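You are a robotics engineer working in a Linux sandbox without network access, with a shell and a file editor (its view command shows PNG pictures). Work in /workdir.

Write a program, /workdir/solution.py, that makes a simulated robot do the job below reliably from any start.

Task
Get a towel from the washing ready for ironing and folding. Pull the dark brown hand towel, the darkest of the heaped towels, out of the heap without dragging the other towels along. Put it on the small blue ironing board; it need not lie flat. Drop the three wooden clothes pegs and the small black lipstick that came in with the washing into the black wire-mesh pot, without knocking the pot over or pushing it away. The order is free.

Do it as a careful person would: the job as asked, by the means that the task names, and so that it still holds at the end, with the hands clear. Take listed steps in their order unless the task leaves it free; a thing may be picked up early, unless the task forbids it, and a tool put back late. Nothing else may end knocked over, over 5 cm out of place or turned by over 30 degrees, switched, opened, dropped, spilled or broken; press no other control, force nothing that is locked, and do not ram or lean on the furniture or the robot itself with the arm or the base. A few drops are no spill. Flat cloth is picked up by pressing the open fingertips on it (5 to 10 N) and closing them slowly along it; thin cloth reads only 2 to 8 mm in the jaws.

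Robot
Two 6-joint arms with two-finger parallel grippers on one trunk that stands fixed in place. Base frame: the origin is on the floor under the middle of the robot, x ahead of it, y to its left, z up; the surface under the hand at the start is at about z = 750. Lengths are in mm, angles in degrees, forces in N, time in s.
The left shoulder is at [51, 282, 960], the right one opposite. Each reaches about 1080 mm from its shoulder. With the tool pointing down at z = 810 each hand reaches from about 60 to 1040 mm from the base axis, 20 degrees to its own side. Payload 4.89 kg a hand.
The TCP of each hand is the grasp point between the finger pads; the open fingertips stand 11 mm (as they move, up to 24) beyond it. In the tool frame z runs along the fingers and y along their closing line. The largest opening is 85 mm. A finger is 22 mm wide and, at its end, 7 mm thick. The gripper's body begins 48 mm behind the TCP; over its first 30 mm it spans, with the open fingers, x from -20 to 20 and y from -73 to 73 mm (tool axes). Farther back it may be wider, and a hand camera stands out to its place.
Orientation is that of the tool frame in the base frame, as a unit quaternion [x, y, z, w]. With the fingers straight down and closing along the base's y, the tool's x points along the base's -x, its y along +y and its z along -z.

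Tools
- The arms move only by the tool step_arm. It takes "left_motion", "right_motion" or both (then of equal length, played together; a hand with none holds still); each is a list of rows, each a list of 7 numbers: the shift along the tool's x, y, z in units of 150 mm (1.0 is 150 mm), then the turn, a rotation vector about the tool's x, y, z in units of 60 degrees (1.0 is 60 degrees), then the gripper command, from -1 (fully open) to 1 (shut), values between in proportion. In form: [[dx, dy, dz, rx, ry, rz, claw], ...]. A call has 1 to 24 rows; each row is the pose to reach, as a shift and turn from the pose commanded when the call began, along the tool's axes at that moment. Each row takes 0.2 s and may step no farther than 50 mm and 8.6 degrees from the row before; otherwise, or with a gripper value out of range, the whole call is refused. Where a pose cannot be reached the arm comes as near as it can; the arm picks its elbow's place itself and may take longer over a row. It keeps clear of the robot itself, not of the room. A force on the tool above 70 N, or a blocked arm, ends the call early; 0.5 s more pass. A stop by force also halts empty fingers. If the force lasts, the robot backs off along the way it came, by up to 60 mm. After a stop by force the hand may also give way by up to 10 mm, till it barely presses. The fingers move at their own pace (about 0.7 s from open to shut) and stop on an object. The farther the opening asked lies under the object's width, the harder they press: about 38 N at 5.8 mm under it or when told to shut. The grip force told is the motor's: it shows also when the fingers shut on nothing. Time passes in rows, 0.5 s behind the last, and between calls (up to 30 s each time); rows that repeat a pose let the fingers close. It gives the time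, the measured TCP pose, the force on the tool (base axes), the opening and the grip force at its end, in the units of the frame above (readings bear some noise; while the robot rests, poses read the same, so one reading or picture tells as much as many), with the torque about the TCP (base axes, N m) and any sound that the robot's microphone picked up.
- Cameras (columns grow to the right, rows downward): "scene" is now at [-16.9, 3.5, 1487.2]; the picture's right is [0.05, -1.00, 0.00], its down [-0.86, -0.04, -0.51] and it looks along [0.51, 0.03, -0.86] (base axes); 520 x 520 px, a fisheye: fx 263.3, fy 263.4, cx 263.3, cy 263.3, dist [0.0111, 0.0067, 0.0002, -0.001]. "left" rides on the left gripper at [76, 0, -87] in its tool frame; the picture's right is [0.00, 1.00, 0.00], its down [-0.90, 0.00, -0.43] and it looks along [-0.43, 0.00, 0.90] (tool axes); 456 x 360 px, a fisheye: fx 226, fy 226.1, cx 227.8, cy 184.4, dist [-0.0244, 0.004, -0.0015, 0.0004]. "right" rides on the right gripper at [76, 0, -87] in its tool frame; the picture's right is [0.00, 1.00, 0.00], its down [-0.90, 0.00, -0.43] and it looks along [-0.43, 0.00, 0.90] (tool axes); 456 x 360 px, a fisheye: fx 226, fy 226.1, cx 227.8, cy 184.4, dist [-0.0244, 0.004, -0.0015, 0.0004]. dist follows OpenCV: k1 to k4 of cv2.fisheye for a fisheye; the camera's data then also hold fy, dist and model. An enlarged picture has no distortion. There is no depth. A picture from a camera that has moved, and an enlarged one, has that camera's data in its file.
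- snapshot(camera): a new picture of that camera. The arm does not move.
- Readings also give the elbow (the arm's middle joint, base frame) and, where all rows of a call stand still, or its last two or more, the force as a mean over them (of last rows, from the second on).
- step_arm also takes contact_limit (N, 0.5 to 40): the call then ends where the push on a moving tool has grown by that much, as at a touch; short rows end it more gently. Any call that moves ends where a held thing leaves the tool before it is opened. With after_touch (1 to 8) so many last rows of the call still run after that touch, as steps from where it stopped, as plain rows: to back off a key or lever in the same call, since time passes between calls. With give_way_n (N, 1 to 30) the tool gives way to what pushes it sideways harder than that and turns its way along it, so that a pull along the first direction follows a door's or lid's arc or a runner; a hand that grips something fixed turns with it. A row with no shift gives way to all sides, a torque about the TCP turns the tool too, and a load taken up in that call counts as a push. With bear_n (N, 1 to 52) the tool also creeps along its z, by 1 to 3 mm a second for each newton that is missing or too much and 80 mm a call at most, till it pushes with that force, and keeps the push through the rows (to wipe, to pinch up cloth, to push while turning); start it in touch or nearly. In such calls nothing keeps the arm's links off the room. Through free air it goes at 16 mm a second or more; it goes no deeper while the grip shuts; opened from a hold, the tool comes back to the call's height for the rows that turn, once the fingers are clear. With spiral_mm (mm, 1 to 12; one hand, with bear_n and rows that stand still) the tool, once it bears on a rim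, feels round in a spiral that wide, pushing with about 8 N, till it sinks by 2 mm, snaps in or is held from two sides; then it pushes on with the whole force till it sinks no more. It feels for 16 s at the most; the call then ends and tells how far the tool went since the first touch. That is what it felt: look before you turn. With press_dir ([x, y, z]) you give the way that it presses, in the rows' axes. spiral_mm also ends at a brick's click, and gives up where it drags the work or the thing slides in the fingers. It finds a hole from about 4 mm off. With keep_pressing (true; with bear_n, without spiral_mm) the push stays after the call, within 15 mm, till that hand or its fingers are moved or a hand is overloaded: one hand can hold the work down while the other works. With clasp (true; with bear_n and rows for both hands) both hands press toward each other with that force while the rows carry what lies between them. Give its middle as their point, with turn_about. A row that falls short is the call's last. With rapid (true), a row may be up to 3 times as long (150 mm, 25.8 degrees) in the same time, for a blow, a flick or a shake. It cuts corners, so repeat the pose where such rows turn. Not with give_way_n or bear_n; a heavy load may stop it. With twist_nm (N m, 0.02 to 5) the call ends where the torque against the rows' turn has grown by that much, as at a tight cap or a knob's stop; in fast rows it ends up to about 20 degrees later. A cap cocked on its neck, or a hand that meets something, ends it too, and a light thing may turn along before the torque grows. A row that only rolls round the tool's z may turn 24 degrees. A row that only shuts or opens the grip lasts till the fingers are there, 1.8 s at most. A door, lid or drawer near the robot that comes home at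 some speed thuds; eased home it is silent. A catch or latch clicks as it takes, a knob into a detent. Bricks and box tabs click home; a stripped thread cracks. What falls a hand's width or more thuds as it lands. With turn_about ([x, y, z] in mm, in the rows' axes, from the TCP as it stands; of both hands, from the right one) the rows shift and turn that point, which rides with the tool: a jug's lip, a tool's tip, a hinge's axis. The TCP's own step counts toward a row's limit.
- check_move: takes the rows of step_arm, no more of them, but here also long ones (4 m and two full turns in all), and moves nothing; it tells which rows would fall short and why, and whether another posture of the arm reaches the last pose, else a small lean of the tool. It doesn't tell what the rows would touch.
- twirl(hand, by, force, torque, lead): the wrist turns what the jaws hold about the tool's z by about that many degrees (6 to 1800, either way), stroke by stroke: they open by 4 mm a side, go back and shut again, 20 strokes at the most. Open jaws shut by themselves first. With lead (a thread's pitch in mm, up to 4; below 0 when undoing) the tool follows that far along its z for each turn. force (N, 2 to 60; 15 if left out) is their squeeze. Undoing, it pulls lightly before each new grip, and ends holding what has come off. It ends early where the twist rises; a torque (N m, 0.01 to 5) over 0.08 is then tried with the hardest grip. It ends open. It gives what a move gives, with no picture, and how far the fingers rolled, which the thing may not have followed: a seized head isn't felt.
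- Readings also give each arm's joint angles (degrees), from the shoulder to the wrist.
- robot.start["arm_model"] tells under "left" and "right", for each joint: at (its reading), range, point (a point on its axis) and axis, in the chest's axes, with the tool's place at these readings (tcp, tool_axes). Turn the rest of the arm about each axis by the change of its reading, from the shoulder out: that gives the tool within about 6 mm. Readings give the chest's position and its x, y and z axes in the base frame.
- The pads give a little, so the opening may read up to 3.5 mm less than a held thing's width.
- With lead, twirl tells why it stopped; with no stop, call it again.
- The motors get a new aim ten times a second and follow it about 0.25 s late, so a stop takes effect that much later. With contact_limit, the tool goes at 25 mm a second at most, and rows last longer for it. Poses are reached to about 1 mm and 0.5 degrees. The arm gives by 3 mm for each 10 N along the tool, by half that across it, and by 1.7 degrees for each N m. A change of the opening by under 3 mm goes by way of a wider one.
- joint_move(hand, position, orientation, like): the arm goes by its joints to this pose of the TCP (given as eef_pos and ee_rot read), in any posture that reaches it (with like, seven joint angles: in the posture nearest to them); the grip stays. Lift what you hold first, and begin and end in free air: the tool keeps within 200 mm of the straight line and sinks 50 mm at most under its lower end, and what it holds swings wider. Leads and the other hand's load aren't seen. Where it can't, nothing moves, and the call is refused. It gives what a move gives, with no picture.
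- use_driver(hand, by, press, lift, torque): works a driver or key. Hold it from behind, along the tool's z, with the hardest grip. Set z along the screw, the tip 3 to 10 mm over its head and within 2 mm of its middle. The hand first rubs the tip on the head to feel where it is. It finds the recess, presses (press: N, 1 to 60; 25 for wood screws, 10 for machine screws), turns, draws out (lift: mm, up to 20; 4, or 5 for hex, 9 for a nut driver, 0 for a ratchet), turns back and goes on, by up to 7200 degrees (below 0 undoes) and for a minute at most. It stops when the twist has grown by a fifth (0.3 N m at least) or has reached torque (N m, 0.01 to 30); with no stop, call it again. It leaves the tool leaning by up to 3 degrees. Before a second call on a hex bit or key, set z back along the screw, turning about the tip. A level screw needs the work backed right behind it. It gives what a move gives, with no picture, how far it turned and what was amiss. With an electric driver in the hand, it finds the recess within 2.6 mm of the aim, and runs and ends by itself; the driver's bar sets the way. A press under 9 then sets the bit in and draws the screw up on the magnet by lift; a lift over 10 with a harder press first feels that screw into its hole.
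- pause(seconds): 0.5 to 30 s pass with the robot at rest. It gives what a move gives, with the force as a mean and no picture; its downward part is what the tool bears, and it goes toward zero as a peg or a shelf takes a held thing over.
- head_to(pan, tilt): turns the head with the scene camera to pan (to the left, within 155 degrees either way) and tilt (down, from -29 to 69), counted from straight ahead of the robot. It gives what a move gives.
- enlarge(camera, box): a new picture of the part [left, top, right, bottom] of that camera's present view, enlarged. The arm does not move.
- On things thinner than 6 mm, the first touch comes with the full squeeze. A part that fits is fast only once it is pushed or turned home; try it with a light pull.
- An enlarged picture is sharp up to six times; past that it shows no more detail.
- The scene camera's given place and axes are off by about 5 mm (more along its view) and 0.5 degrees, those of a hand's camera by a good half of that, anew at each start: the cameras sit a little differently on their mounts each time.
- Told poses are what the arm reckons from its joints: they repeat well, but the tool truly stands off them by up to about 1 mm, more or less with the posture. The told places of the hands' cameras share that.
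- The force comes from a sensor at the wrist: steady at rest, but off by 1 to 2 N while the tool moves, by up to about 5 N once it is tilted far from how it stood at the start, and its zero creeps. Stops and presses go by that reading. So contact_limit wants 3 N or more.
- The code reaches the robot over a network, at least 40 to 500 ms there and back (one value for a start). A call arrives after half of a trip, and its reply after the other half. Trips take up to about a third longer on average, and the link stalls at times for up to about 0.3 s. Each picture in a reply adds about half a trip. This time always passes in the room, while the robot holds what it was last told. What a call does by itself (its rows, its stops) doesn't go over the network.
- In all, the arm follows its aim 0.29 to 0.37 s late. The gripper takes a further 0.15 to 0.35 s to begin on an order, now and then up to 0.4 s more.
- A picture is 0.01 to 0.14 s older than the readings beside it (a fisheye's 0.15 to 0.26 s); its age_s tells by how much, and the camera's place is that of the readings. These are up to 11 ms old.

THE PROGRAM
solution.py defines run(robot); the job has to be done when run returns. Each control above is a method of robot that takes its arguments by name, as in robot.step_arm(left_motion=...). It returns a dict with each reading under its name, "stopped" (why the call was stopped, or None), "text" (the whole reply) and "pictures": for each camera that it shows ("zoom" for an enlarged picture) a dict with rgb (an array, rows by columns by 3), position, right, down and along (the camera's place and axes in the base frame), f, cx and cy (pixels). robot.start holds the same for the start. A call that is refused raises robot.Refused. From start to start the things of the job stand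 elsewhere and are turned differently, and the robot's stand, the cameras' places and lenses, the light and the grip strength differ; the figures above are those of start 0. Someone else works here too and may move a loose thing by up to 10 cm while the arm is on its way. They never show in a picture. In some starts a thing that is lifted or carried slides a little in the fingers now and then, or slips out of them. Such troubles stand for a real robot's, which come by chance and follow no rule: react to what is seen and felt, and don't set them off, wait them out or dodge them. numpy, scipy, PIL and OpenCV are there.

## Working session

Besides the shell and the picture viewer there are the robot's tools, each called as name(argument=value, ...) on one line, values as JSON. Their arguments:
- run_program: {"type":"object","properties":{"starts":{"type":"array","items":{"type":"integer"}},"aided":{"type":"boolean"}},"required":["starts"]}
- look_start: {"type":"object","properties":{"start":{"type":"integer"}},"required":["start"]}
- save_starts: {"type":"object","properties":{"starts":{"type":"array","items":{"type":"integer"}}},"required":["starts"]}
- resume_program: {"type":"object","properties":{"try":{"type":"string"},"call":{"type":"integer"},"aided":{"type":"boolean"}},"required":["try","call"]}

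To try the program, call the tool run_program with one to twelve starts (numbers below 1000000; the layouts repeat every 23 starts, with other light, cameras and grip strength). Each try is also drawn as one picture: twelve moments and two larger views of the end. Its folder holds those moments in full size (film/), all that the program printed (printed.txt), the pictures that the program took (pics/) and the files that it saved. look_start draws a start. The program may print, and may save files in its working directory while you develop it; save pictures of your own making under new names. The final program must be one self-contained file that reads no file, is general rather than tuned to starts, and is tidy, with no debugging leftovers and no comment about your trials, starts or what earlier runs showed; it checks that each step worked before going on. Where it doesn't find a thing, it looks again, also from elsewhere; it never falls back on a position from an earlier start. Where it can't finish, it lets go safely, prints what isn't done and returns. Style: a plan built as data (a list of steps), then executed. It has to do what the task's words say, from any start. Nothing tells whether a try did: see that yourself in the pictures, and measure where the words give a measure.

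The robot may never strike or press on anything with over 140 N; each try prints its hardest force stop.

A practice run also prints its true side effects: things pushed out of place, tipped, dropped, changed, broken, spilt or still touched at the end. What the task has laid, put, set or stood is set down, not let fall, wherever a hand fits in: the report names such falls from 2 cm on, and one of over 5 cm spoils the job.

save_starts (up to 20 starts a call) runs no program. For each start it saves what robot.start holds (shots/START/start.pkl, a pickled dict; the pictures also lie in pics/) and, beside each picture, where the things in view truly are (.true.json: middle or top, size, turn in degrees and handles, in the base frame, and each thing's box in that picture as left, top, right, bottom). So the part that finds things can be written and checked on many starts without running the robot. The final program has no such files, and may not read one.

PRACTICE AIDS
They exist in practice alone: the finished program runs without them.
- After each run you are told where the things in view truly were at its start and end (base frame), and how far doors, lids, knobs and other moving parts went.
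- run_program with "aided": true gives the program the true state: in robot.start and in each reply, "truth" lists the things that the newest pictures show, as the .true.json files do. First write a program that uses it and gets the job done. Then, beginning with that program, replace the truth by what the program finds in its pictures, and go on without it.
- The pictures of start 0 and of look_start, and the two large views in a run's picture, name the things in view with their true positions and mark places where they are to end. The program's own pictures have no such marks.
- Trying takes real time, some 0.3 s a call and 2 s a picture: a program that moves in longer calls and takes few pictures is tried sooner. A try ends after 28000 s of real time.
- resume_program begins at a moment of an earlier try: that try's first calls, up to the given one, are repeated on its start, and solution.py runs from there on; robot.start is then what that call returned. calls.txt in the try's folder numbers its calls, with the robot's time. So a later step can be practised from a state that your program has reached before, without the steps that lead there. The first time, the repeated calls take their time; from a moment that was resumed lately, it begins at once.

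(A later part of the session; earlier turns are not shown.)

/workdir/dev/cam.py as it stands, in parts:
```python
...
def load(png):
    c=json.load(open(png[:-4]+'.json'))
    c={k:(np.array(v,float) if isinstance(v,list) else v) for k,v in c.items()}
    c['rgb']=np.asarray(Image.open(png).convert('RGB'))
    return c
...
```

```bash
cd /workdir; ls; ls dev; cat dev/main.py
```

```text
dev
pics
runs
shots
solution.py
start0
tab.py
v
cam.py
dshow.py
e1.py
e2.py
e3.py
e4.py
lib0.py
main.py
mont.py
motion0.py
t1.py
t2.py
t3.py
"""Sort the washing: pegs and lipstick into the mesh pot, the dark towel onto the ironing board.

Lengths are in mm, angles in degrees, forces in N; places are in the robot's base frame.
"""
import itertools
import math
from collections import Counter, namedtuple

import cv2
import numpy as np
from scipy import ndimage
from scipy.spatial.transform import Rotation

# A pose of the TCP: fingers down, turned by yaw about the vertical, then by tilt about the
# closing line. A positive tilt raises the hand camera.
Pose = namedtuple("Pose", "xyz yaw tilt")
Kind = namedtuple("Kind", "name length width height")
Thing = namedtuple("Thing", "kind xy angle score")
Grasp = namedtuple("Grasp", "cost arm thing pose opening")
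Step = namedtuple("Step", "goal action tries")

PEG = Kind("clothes peg", 72.0, 15.0, 10.0)
LIPSTICK = Kind("lipstick", 56.0, 14.0, 14.0)
WANTED = Counter({PEG: 3, LIPSTICK: 1})

TABLE_Z = 750.0
BOARD_TOP = TABLE_Z + 50.0
BOARD_SLAB = 18.0
POT_TOP = TABLE_Z + 98.0
POT_RADIUS = 41.0
TOWEL_HANG = 345.0          # how far the pinched towel hangs below the TCP

FULL_OPENING = 85.0
PINCH_OPENING = 66.0
TRAVEL_Z = POT_TOP + 70.0   # at this TCP height the hand and its load pass over the pot
GRIP_DEPTH = 18.0           # from the TCP along the fingers to the middle of a small thing
DROP_YAW, DROP_TILT = -90.0, 55.0
HEAD = {"pan": 0.0, "tilt": 46.0}
PARKED = {"left": Pose(np.array([380.0, 620.0, 1130.0]), 30.0, 0.0),
          "right": Pose(np.array([380.0, -620.0, 1130.0]), -30.0, 0.0)}


class Setback(Exception):
    """A step did not work out and may be tried again."""


# ---------------------------------------------------------------- geometry

def heading(angle):
    return np.array([math.cos(math.radians(angle)), math.sin(math.radians(angle))])


def orientation(yaw, tilt):
    return Rotation.from_euler("ZY", [yaw, 180.0 + tilt], degrees=True)


def at_height(pose, z):
    return pose._replace(xyz=np.array([pose.xyz[0], pose.xyz[1], z]))


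def between(start, end, count):
    """Evenly spaced poses after start, up to and including end."""
    return [Pose(*(a + (b - a) * (i + 1) / count for a, b in zip(start, end)))
            for i in range(count)]


def bar_coordinates(xy, centre, angle):
    """Distances along and across a bar from its middle."""
    return (xy - centre) @ heading(angle), (xy - centre) @ heading(angle + 90)


def fingertip(opening):
    """How far the fingertips stand beyond the TCP; they advance on an arc as they close."""
    return math.sqrt(57.5 ** 2 - (opening / 2 - 5.5) ** 2) - 33.0


def finger_parts(opening):
    """The corners, in the tool frame, of convex pieces that enclose fingers and palm."""
    y, z = opening / 2, fingertip(opening)
    outlines = [(11.0, [(y, z), (y + 7.5, z), (y + 7.5, z - 38), (y, z - 38)]),
                (9.0, [(y + 7, z - 5), (y + 14, z - 12), (y + 16, z - 42), (y + 7, z - 42)]),
                (20.0, [(y, z - 38), (y + 15, z - 38), (30, -70), (8, -70)]),
                (14.0, [(y + 12, z - 42), (y + 30, z - 45), (70, -66), (70, -90)]),
                (30.0, [(0, -62), (38, -62), (38, -80), (0, -80)])]
    return [np.array([(x, side * a, b) for x in (-half, half) for a, b in outline])
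            for half, outline in outlines for side in (-1, 1)]


def hand_points(opening):
    """Points all over the hand and its camera, in the tool frame."""
    camera = np.array(list(itertools.product((38, 98), (-22, 22), (-72, -115))), float)
    points = [(a + (b - a) * share)
              for part in finger_parts(opening) + [camera]
              for a, b in itertools.combinations(part, 2) for share in (0, 0.5, 1)]
    return np.unique(np.round(points, 1), axis=0)


# ---------------------------------------------------------------- pictures

def project(picture, points):
    """Pixel places (column, row) of points in the base frame."""
    offset = np.asarray(points, float) - picture["position"]
    x, y, z = (offset @ picture[axis] for axis in ("right", "down", "along"))
    if picture.get("model") == "fisheye":
        radius = np.hypot(x, y) + 1e-9
        angle = np.arctan2(radius, z)
        scale = angle * np.polyval([*picture["dist"][::-1], 1.0], angle ** 2) / radius
    else:
        scale = 1.0 / np.maximum(z, 1e-3)
    return np.stack([picture["cx"] + picture["f"] * x * scale,
                     picture["cy"] + picture.get("fy", picture["f"]) * y * scale], axis=-1)


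def masked(picture, solids=()):
    """The picture with a mask "clear" that leaves out these convex solids and the lens's rim."""
    rows, columns = np.indices(picture["rgb"].shape[:2])
    clear = picture.get("clear", np.ones(rows.shape, np.uint8)).copy()
    if picture.get("model") == "fisheye":
        clear[np.hypot(columns - picture["cx"], rows - picture["cy"]) > 0.97 * picture["f"]] = 0
    for corners in solids:
        outline = cv2.convexHull(np.clip(project(picture, corners), -9999, 9999).astype(np.int32))
        cv2.fillConvexPoly(clear, outline, 0)
        cv2.polylines(clear, [outline], True, 0, 7)
    return {**picture, "clear": clear}


def pot_solid(pot):
    return [(*(pot + (POT_RADIUS + 3) * heading(angle)), z)
            for angle in range(0, 360, 15) for z in (TABLE_Z, POT_TOP)]


class TopView:
    """A picture redrawn on a level plane, with its colours told against the counter's."""

    def __init__(self, picture, z, area, cell, blur=0.0):
        self.cell = cell
        x, y = np.meshgrid(*(np.arange(low, high, cell) for low, high in zip(*area)),
                           indexing="ij")
        self.xy = np.dstack([x, y])
        pixels = project(picture, np.dstack([x, y, np.full_like(x, z)])).astype(np.float32)
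        self.seen = cv2.remap(picture["clear"], pixels, None, cv2.INTER_NEAREST) > 0
        rgb = cv2.remap(picture["rgb"].astype(np.float32), pixels, None, cv2.INTER_LINEAR)
        colour = np.log(ndimage.gaussian_filter(rgb, (blur / cell, blur / cell, 0)) + 3.0)
        if self.seen.any():
            # The counter is the brightest large surface.
            shown = colour[self.seen]
            low, high = np.percentile(shown[:, 0], [70, 92])
            colour -= np.median(shown[(shown[:, 0] >= low) & (shown[:, 0] <= high)], axis=0)
        colour[~self.seen] = 0.0
        self.light = colour.mean(axis=2)
        self.warmth = colour[..., 0] - colour[..., 2]
        self.purple = (colour[..., 0] + colour[..., 2]) / 2 - colour[..., 1]

    def disc(self, diameter):
        size = int(diameter / self.cell) | 1
        return cv2.getStructuringElement(cv2.MORPH_ELLIPSE, (size, size))

    def opened(self, mask, diameter):
        """The mask without its parts narrower than diameter."""
        return cv2.morphologyEx(mask.astype(np.uint8), cv2.MORPH_OPEN, self.disc(diameter)) > 0

    def largest(self, mask, least_area):
        """The mask's largest patch, or None if that is too small."""
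        labels, count = ndimage.label(mask)
        areas = np.bincount(labels.ravel(), minlength=2)[1:] * self.cell ** 2
        return labels == areas.argmax() + 1 if count and areas.max() >= least_area else None


def around(xy, reach):
    return np.asarray(xy[:2]) - reach, np.asarray(xy[:2]) + reach


def ramp(values, low, high):
    return np.clip((values - low) / (high - low), 0.0, 1.0).astype(np.float32)


# ---------------------------------------------------------------- finding things

class Board:
    """The ironing board's outline, and the parts of the counter that are told from it."""

    def __init__(self, outline):
        self.outline = outline
        self.low, self.high = outline.min(axis=0), outline.max(axis=0)
        # The middle of the full-width part; the board narrows toward its left end.
        self.middle = (self.low + self.high) / 2 - (0.0, 45.0)
        self.counter = (self.low + (-420.0, -190.0), np.array([self.high[0], self.high[1] + 330]))
        self.towel_area = (self.low - (90.0, 480.0), self.high + (60.0, 40.0))

    def distance(self, xy):
        """How far points lie outside the outline (below zero: inside)."""
        edges = np.roll(self.outline, -1, axis=0) - self.outline
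        normals = edges[:, ::-1] * (1, -1) / np.linalg.norm(edges, axis=1, keepdims=True)
        return (xy @ normals.T - (normals * self.outline).sum(axis=1)).max(axis=-1)

    def trolley_distance(self, xy):
        """How far points lie from the corner beyond the board's tip, where the trolley stands."""
        corner = np.array([self.low[0] - 25.0, self.high[1] + 190.0])
        return np.linalg.norm(np.maximum(corner - xy, 0.0), axis=-1)


def find_board(picture):
    """The large blue patch; its top and its underside must both fall within the blue."""
    area = ((450.0, -500.0), (1250.0, 550.0))
    top, under = (TopView(picture, z, area, 2.5, blur=3.0)
                  for z in (BOARD_TOP, BOARD_TOP - BOARD_SLAB))
    blue = [(view.warmth < -0.13) & (view.purple < 0.03) & (view.light > -0.8)
            for view in (top, under)]
    patch = top.largest(top.opened(blue[0] & blue[1], 25), 20000)
    if patch is None:
        return None
    hull = cv2.convexHull(top.xy[patch].astype(np.float32))
    return Board(cv2.approxPolyDP(hull, 3.0, True)[:, 0].astype(float))


def find_pot(picture, area, cell=1.5):
    """The middle of the pot: a thin dark ring of the pot's size at the height of its rim."""
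    margin = POT_RADIUS + 8
    view = TopView(picture, POT_TOP - 2, (area[0] - margin, area[1] + margin), cell, blur=0.7)
    pad = int(margin / cell)
    rows, columns = view.light.shape

    def shifted(layer, radius, angle):
        i, j = np.round(radius * heading(angle) / cell).astype(int) + pad
        return layer[i:i + rows - 2 * pad, j:j + columns - 2 * pad]

    angles = range(0, 360, 6)
    total = seen = 0.0
    for angle in angles:
        inside, ring, outside = (shifted(view.light, POT_RADIUS + gap, angle)
                                 for gap in (-10.0, -2.0, 4.0))
        visible = shifted(view.seen, POT_RADIUS - 2, angle) & shifted(view.seen, margin - 4, angle)
        contrast = 0.7 * ramp(outside - ring, 0.1, 0.6) + 0.3 * ramp(inside - ring, 0.05, 0.4)
        total, seen = total + visible * contrast, seen + visible
    score = ndimage.gaussian_filter(total / np.maximum(seen, 0.4 * len(angles)), 0.7)
    best = np.unravel_index(score.argmax(), score.shape)
    DEBUG['pot'] = (score, best)
    return view.xy[best[0] + pad, best[1] + pad] if score[best] > 0.55 else None


def find_bars(view, evidence, kind):
    """Bars of this kind's size that the evidence fills and that it does not surround."""
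    reach = int((kind.length / 2 + 12) / view.cell)
    grid = np.dstack(np.mgrid[-reach:reach + 1, -reach:reach + 1]) * view.cell
    angles = range(0, 180, 10)
    scores = []
    for angle in angles:
        along, across = np.abs(bar_coordinates(grid, 0.0, angle))
        outside = np.maximum(along - kind.length / 2, across - kind.width / 2)
        body, border = outside <= 0, (outside > 3) & (outside < 9)
        kernel = body / body.sum() - 0.8 * border / border.sum()
        scores.append(cv2.filter2D(evidence, -1, kernel, borderType=cv2.BORDER_CONSTANT))
    best, score = np.argmax(scores, axis=0), np.max(scores, axis=0)
    things = []
    for _ in range(8):
        cell = np.unravel_index(score.argmax(), score.shape)
        if score[cell] < 0.4:
            break
        xy, angle, quality = view.xy[cell], angles[best[cell]], float(score[cell])
        for _ in range(3):
            along, across = np.abs(bar_coordinates(view.xy, xy, angle))
            near = (along < kind.length / 2 + 25) & (across < kind.width / 2 + 3)
            body = near & (along < kind.length / 2 + 8)
            xy = np.average(view.xy[body], axis=0, weights=evidence[body] + 1e-6)
            spread = np.cov(view.xy[body].T, aweights=evidence[body] + 1e-6)
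            angle = math.degrees(math.atan2(2 * spread[0, 1], spread[0, 0] - spread[1, 1])) / 2
        score[near] = score[cell] = 0.0
        length = math.sqrt(12 * np.linalg.eigvalsh(spread)[1])
        beyond = (along < kind.length / 2 + 14) & (across < kind.width / 2 + 14) & ~near
        bare = np.mean((view.light[beyond] > -0.7) & (np.abs(view.warmth[beyond]) < 0.2))
        DEBUG.setdefault('bars', []).append((kind.name, xy.round(0).tolist(), round(angle), round(quality, 2), round(length), round(bare, 2)))
        if abs(length / kind.length - 1) < 0.2 and bare > 0.55:
            things.append(Thing(kind, xy, angle, quality))
    return things


def find_small_things(picture, area, pot):
    """Pegs (wood-coloured bars) and the lipstick (a black bar) outside the pot."""
    view = TopView(masked(picture, [pot_solid(pot)]), TABLE_Z + 6, area, 1.5, blur=0.8)
    wood = ramp(view.warmth, 0.15, 0.4) * (view.light > -1.3)
    shade = cv2.morphologyEx(view.light, cv2.MORPH_BLACKHAT, view.disc(45))
    black = ramp(shade, 0.45, 0.85) * (view.warmth < 0.35)
    return find_bars(view, wood, PEG) + find_bars(view, black, LIPSTICK)


def find_towel(picture, z, area):
    """A top view with the dark towel's patch in it (None if absent) and the other towels'.

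    The dark brown towel is as dark as the shadows of the others, but they are bluish or mauve.
    """
    view = TopView(picture, z, area, 2.0, blur=3.5)
    cloth = view.light < -0.55
    brown = view.warmth - np.maximum(view.purple - 0.04, 0.0) > -0.01
    patch = view.largest(view.opened(cloth & brown & (view.light < -0.75), 30), 6000)
    others = view.opened(cloth & ~brown, 16)
    return view, None if patch is None else ndimage.binary_fill_holes(patch), others


def choose_pinch(view, patch, others):
    """The place and yaw that keep both open fingers farthest inside the dark towel."""
    room = ndimage.distance_transform_edt(patch)
    if (others & ~patch).any():
        room = np.minimum(room, ndimage.distance_transform_edt(patch | ~others) - 14 / view.cell)
    choices = []
    for yaw in range(-40, 41, 10):
        tips = [(across * heading(yaw + 90) + along * heading(yaw)) / view.cell
                for across in np.array([-1, 0, 1]) * (PINCH_OPENING / 2 + 4) for along in (-16, 16)]
        least = np.min([ndimage.shift(room, -tip, order=1) for tip in tips], axis=0) * view.cell
        score = ndimage.gaussian_filter(least + 0.1 * room * view.cell, 2.0) - 0.1 * abs(yaw)
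        best = np.unravel_index(score.argmax(), score.shape)
        choices.append((score[best], tuple(view.xy[best]), yaw))
    _, xy, yaw = max(choices)
    return np.array(xy), yaw


def finger_offset(picture, tcp, rotation, opening):
    """How far the hand camera truly stands off its told place along the closing line.

    The fingers are mirror images, so their axis of symmetry in the picture marks the tool's.
    """
    tip = tcp + rotation.apply([11.0, 0.0, fingertip(opening) - 12])
    (column, row), (edge, _) = project(picture, [tip, tip + rotation.apply([0, opening / 2, 0])])
    band = np.log(picture["rgb"][int(row) - 10:int(row) + 10].mean(axis=(0, 2)) + 3.0)
    span = np.arange(edge - column - 6, edge - column + 36)
    shifts = np.arange(-16.0, 16.0, 0.25)
    right, left = (np.interp(column + shifts[:, None] + side * span, np.arange(len(band)), band)
                   for side in (1, -1))
    shift = shifts[np.abs(right - left).sum(axis=1).argmin()]
    return -shift * opening / 2 / (edge - column)


DEBUG = {}
```

```bash
cd /workdir; cat dev/motion0.py; cat dev/e4.py; cat dev/t3.py
```

```text
import math, pickle
from collections import namedtuple
import numpy as np, cv2
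from scipy.spatial.transform import Rotation

Pose = namedtuple("Pose", "xyz yaw tilt")
def orientation(yaw, tilt):
    return Rotation.from_euler("ZY", [yaw, 180.0 + tilt], degrees=True)

class Arm:
    def __init__(s, rig, name):
        s.rig=rig; s.name=name; s.yaw=0.0; s.opening=85.0
    def read(s,k): return s.rig.last[f"{s.name}_{k}"]
    @property
    def xyz(s): return np.array(s.read('eef_pos'),float)
    @property
    def rot(s): return Rotation.from_quat(s.read('ee_rot'))
    def pose(s):
        m=s.rot.as_matrix()
        yaw=math.degrees(math.atan2(-m[0,1],m[1,1])); yaw+=360*round((s.yaw-yaw)/360)
        s.yaw=yaw
        return Pose(s.xyz,yaw,math.degrees(math.atan2(m[2,0],-m[2,2])))
    def send(s,poses,**kw):
        p0,inv=s.xyz,s.rot.inv()
        claw=1-2*s.opening/85
        rows=[[*map(float,inv.apply(p.xyz-p0)/150),*map(float,(inv*orientation(p.yaw,p.tilt)).as_rotvec(degrees=True)/60),claw] for p in poses]
        rep=s.rig.call('step_arm',**{s.name+'_motion':rows},**kw)
        if not rep['stopped']: s.yaw=poses[-1].yaw
        s.log()
        return rep['stopped']
    def move(s,*way,step=40,settle=0,**kw):
        a=s.pose(); poses=[]
        for b in way:
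            b=Pose(np.array(b[0],float),b[1],b[2])
            n=max(1,math.ceil(np.linalg.norm(b.xyz-a.xyz)/step),math.ceil(math.hypot(b.yaw-a.yaw,b.tilt-a.tilt)/7))
            poses+=[Pose(*(u+(v-u)*i/n for u,v in zip(a,b))) for i in range(1,n+1)]
            a=b
        poses+=[a]*settle
        for i in range(0,len(poses),16):
            st=s.send(poses[i:i+16],**kw)
            if st: return st
    def grip(s,opening):
        s.opening=opening
        s.rig.call('step_arm',**{s.name+'_motion':[[0,0,0,0,0,0,1-2*opening/85]]}); s.log()
    def log(s):
        l=s.rig.last;h=s.name
        print(h,'t',l['time_s'],l[h+'_eef_pos'],'F',l[h+'_ft_force'],'gap',l[h+'_finger_gap'],l[h+'_gripper_force'],'J',l[h+'_joint angles'],(l['stopped'] or '')[:200])
class Rig:
    def __init__(s,robot):
        s.robot=robot; s.last=robot.start; s.left=Arm(s,'left'); s.right=Arm(s,'right'); s.data=[]
    def call(s,name,**kw):
        rep=getattr(s.robot,name)(**kw)
        if 'time_s' in rep: s.last={**s.last,**rep}
        return rep
    def snap(s,cam,tag,box=None):
        rep=s.robot.snapshot(camera=cam) if box is None else s.robot.enlarge(camera=cam,box=box)
        pic=rep['pictures'][cam if box is None else 'zoom']
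        s.data.append(dict(tag=tag,cam=cam,pic=pic,truth=rep.get('truth'),state={k:v for k,v in s.last.items() if k not in('pictures','truth','text')}))
        pickle.dump(s.data,open('data.pkl','wb'))
        return rep
def run(robot):
    g=Rig(robot); L=g.left; Rr=g.right
    g.call('head_to',pan=0,tilt=50)
    T=g.snap('scene','survey')['truth']
    g.snap('scene','surveyzoom',[140,160,380,400])
    tow=np.array([t['centre'] for t in T if 'dark brown' in t['name']][0])
    Rr.move((tow+[-70,95,250],0,0),settle=1); g.snap('right','heap1')
    Rr.move((tow+[-70,95,150],0,0),settle=1); g.snap('right','heap2')
    Rr.move(([500,-480,1100],0,0))
    pot=np.array([t['centre'] for t in T if t['name']=='pen pot'][0])
    things=[t for t in T if t['name'] in('clothes peg','black lipstick')]
    for t in things:
        def place(t):
            a=math.radians(t['yaw']); c=np.array(t['centre'],float)
            if 'peg' in t['name']: c+=-3.7*np.array([-math.sin(a),math.cos(a),0])
            az=math.degrees(math.atan2(c[1]-420,c[0]-60))
            return c,(t['yaw']-az+90)%180-90+az
        c,yaw=place(t)
        L.opening=36
        L.move((np.r_[L.xyz[:2],max(L.xyz[2],930)],L.pose().yaw,L.pose().tilt),([c[0],c[1],930],yaw,0),settle=1)
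        T2=g.snap('left','high')['truth']
        t=min([u for u in T2 if u['name']==t['name']],key=lambda u:np.linalg.norm(np.array(u['centre'])-c))
        c2,yaw=place(t); print('moved',c2-c); c=c2
        L.move(([c[0],c[1],820],yaw,0),settle=1); T2=g.snap('left','low')['truth']
        t=min([u for u in T2 if u['name']==t['name']],key=lambda u:np.linalg.norm(np.array(u['centre'])-c))
        c2,yaw=place(t); print('moved',c2-c); c=c2
        L.move(([c[0],c[1],795],yaw,0))
        L.move(([c[0],c[1],765],yaw,0),step=2.5,contact_limit=4)
        p=L.pose(); L.move((p.xyz+[0,0,2.0],p.yaw,0))
        g.snap('left','down')
        L.grip(0); p=L.pose()
        L.move((p.xyz+[0,0,30],p.yaw,0),step=10); g.snap('left','held')
        L.move(([p.xyz[0],p.xyz[1],920],p.yaw,0))
        r=orientation(-90,55); off=r.apply([0,0,18])
        L.move((np.r_[pot[:2],848+60]-off,-90,55),settle=1); T2=g.snap('left','overpot')['truth']
        pot=np.array([t['centre'] for t in T2 if t['name']=='pen pot'][0])
        L.move((np.r_[pot[:2],848+5]-off+[0,-3,0],-90,55),step=10,settle=1,contact_limit=5); g.snap('left','inpot')
        L.grip(34); g.snap('left','released')
        L.move((np.r_[pot[:2],848+80]-off+[0,-30,0],-90,55),settle=1); g.snap('left','after')
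    L.move(([450,350,1100],0,0),settle=1)
    g.snap('scene','end'); g.snap('scene','endzoom',[140,160,380,400])
import sys,time; sys.path.insert(0,'dev')
from main import *
import pickle, json
def truth_of(s):
    T=json.load(open(f'shots/{s}/pics/000_scene.true.json'))['things']
    return T
def small_truth(T):
    out=[]
    for t in T:
        if t['name']=='clothes peg':
            out.append((PEG,np.array(t['centre'][:2])-3.7*heading(t['yaw']+90),t['yaw']))
        if t['name']=='black lipstick': out.append((LIPSTICK,np.array(t['centre'][:2]),t['yaw']))
    return out
def second(score,best,cell=1.5):
    s=score.copy(); r=int(25/cell); s[max(0,best[0]-r):best[0]+r,max(0,best[1]-r):best[1]+r]=0; return s.max()
def check(pic,T,tag):
    t0=time.time()
    b=find_board(pic)
    top=np.array([t['top'] for t in T if 'board' in t['name'] and 'top' in t][0][:2])
    pot=find_pot(pic,b.counter); sc,best=DEBUG['pot']
    tp=np.array([t['centre'][:2] for t in T if 'pot' in t['name']][0])
    DEBUG['bars']=[]
    th=find_small_things(pic,b.counter,pot if pot is not None else tp)
    st=small_truth(T); errs=[]
    for k,xy,yaw in st:
        c=[u for u in th if u.kind==k and np.linalg.norm(u.xy-xy)<30]
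        if c:
            u=min(c,key=lambda u:np.linalg.norm(u.xy-xy)); th=[w for w in th if w is not u]
            errs.append(f'{np.linalg.norm(u.xy-xy):.0f}/{(u.angle-yaw+90)%180-90:.0f}/{u.score:.2f}')
        else: errs.append('MISS '+k.name+str(xy.round()))
    print(tag,'board',(b.low-top+[150,200]).round(),(b.high-top-[150,300]).round(),'pot',None if pot is None else (pot-tp).round(),f'{sc[best]:.2f} {second(sc,best):.2f}',errs,'FALSE' if th else '',[(u.kind.name,u.xy.round(),round(u.score,2)) for u in th],f'{time.time()-t0:.1f}s')
    if any('MISS' in e for e in errs): print('     ',DEBUG['bars'])
    return b
if __name__=='__main__':
    for r in ['006_start0','006_start4','006_start7']:
        D=pickle.load(open(f'runs/{r}/data.pkl','rb'))
        check(masked(D[1]['pic']),D[0]['truth'],r+' zoom')
    for s in range(40):
        d=pickle.load(open(f'shots/{s}/start.pkl','rb'))
        check(masked(d['pictures']['scene']),truth_of(s),s)
```

```bash
cd /workdir; cat dev/dshow.py; cat dev/cam.py | head -40; ls runs runs/006_start0 runs/005_start0; python dev/dshow.py v/a.png 2 1.4 survey,surveyzoom,heap1,heap2 runs/006_start0 2>&1 | tail -3; python - <<'E'
import pickle
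d=pickle.load(open('shots/0/start.pkl','rb'))
print(d.keys()); print(d['arm_model']['left']); print({k:v for k,v in d['pictures']['scene'].items() if k!='rgb'})
E
```

```text
import sys,pickle,numpy as np
from PIL import Image, ImageDraw
# dshow.py out cols scale tags runs...
out,cols,sc,tags=sys.argv[1],int(sys.argv[2]),float(sys.argv[3]),sys.argv[4].split(',')
ims=[]
for r in sys.argv[5:]:
    for i,d in enumerate(pickle.load(open(f'runs/{r}/data.pkl','rb'))):
        if d['tag'] in tags:
            im=Image.fromarray(((d['pic']['rgb']/255.)**0.75*255).astype(np.uint8))
            im=im.resize((int(im.width*sc),int(im.height*sc)),Image.BICUBIC)
            ImageDraw.Draw(im).text((3,3),f"{r} {i} {d['tag']}",fill=(255,255,0)); ims.append(im)
w=max(i.width for i in ims);h=max(i.height for i in ims)
W=Image.new('RGB',(w*min(cols,len(ims)),h*((len(ims)+cols-1)//cols)))
for k,i in enumerate(ims): W.paste(i,((k%cols)*w,(k//cols)*h))
W.save(out)
import numpy as np, cv2, json, pickle
from PIL import Image
def load(png):
    c=json.load(open(png[:-4]+'.json'))
    c={k:(np.array(v,float) if isinstance(v,list) else v) for k,v in c.items()}
    c['rgb']=np.asarray(Image.open(png).convert('RGB'))
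    return c
def project(c,P):
    d=np.asarray(P,float)-c['position']
    x,y,z=d@c['right'],d@c['down'],d@c['along']
    if c.get('model')=='fisheye':
        r=np.hypot(x,y)+1e-9; t=np.arctan2(r,z); k=c['dist']; t2=t*t
        s=t*(1+t2*(k[0]+t2*(k[1]+t2*(k[2]+t2*k[3]))))/r
    else: s=1/np.maximum(z,1e-6)
    return np.stack([c['cx']+c['f']*x*s,c['cy']+c.get('fy',c['f'])*y*s],-1)
def ortho(c,x0,x1,y0,y1,z,res=1.0):
    xs=np.arange(x1,x0,-res); ys=np.arange(y1,y0,-res)
    X,Y=np.meshgrid(xs,ys,indexing='ij')
    uv=project(c,np.stack([X,Y,np.full_like(X,z)],-1)).astype(np.float32)
    return cv2.remap(c['rgb'],uv[...,0]-.5,uv[...,1]-.5,cv2.INTER_LINEAR)
def grid(im,x0,x1,y0,y1,res,gam=0.7,st=100):
    im=((im/255.)**gam*255).astype(np.uint8).copy()
    for x in range(int(np.ceil(x0/st))*st,int(x1),st):
        r=min(int((x1-x)/res),im.shape[0]-1); im[r,::4]=(255,255,0); cv2.putText(im,str(x),(0,r-2),0,0.4,(255,255,0))
    for y in range(int(np.ceil(y0/st))*st,int(y1),st):
        r=min(int((y1-y)/res),im.shape[1]-1); im[::4,r]=(255,255,0); cv2.putText(im,str(y),(r+2,12),0,0.4,(255,255,0))
    return im
runs:
003_start0
004_start0
005_start0
005_start1
005_start23
006_start0
006_start4
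006_start7

runs/005_start0:
calls.txt
film
film.png
pics
printed.txt
solution.py

runs/006_start0:
calls.txt
data.pkl
film
film.png
pics
printed.txt
solution.py
    for i,d in enumerate(pickle.load(open(f'runs/{r}/data.pkl','rb'))):
                                     ~~~~^^^^^^^^^^^^^^^^^^^^^^^^^^^
FileNotFoundError: [Errno 2] No such file or directory: 'runs/runs/006_start0/data.pkl'
dict_keys(['stopped', 'text', 'time_s', 'left_eef_pos', 'left_ee_rot', 'left_ft_force', 'left_wrist_torque', 'left_finger_gap', 'left_gripper_force', 'left_joint angles', 'left_elbow', 'right_eef_pos', 'right_ee_rot', 'right_ft_force', 'right_wrist_torque', 'right_finger_gap', 'right_gripper_force', 'right_joint angles', 'right_elbow', 'chest position', 'chest axes', 'head pan, tilt', 'pictures', 'arm_model'])
{'at': [3.83, 11.43, 0.0, 89.26, 100.72, 90.0, 3.82], 'range': [[-170.0, 170.0], [-95.0, 112.0], [0.0, 0.0], [2.0, 164.0], [-66.0, 273.0], [-170.0, 170.0], [-175.0, 175.0]], 'point': [[60.0, 420.0, 0.0], [50.8, 282.3, 0.0], [50.8, 282.3, 0.0], [143.6, 407.4, 416.6], [527.9, 381.6, 343.8], [519.4, 254.9, 343.8], [619.3, 248.2, 243.8]], 'axis': [[0.0, 0.0, -1.0], [0.0669, 0.9978, 0.0], [0.0, 0.0, 0.0], [0.0669, 0.9978, 0.0], [-0.0669, -0.9978, 0.0], [0.9978, -0.0669, 0.0004], [-0.0004, 0.0, 1.0]], 'slides': [False, False, False, False, False, False, False], 'tcp': [619.3, 248.2, 101.8], 'tool_axes': [[-1.0, 0.0002, -0.0004], [0.0002, 1.0, 0.0], [0.0004, 0.0, -1.0]]}
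{'position': array([ -16.9,    3.5, 1487.2]), 'right': array([ 0.0505, -0.9987,  0.    ]), 'down': array([-0.8592, -0.0435, -0.5098]), 'along': array([ 0.5092,  0.0258, -0.8603]), 'f': 263.3, 'cx': 263.3, 'cy': 263.3, 'fy': 263.4, 'dist': array([ 0.0111,  0.0067,  0.0002, -0.001 ]), 'model': 'fisheye', 'age_s': 0.186}
```

```bash
cd /workdir; python dev/dshow.py v/a.png 2 1.3 survey,surveyzoom,heap1,heap2 006_start0
```

```text
(no output)
```

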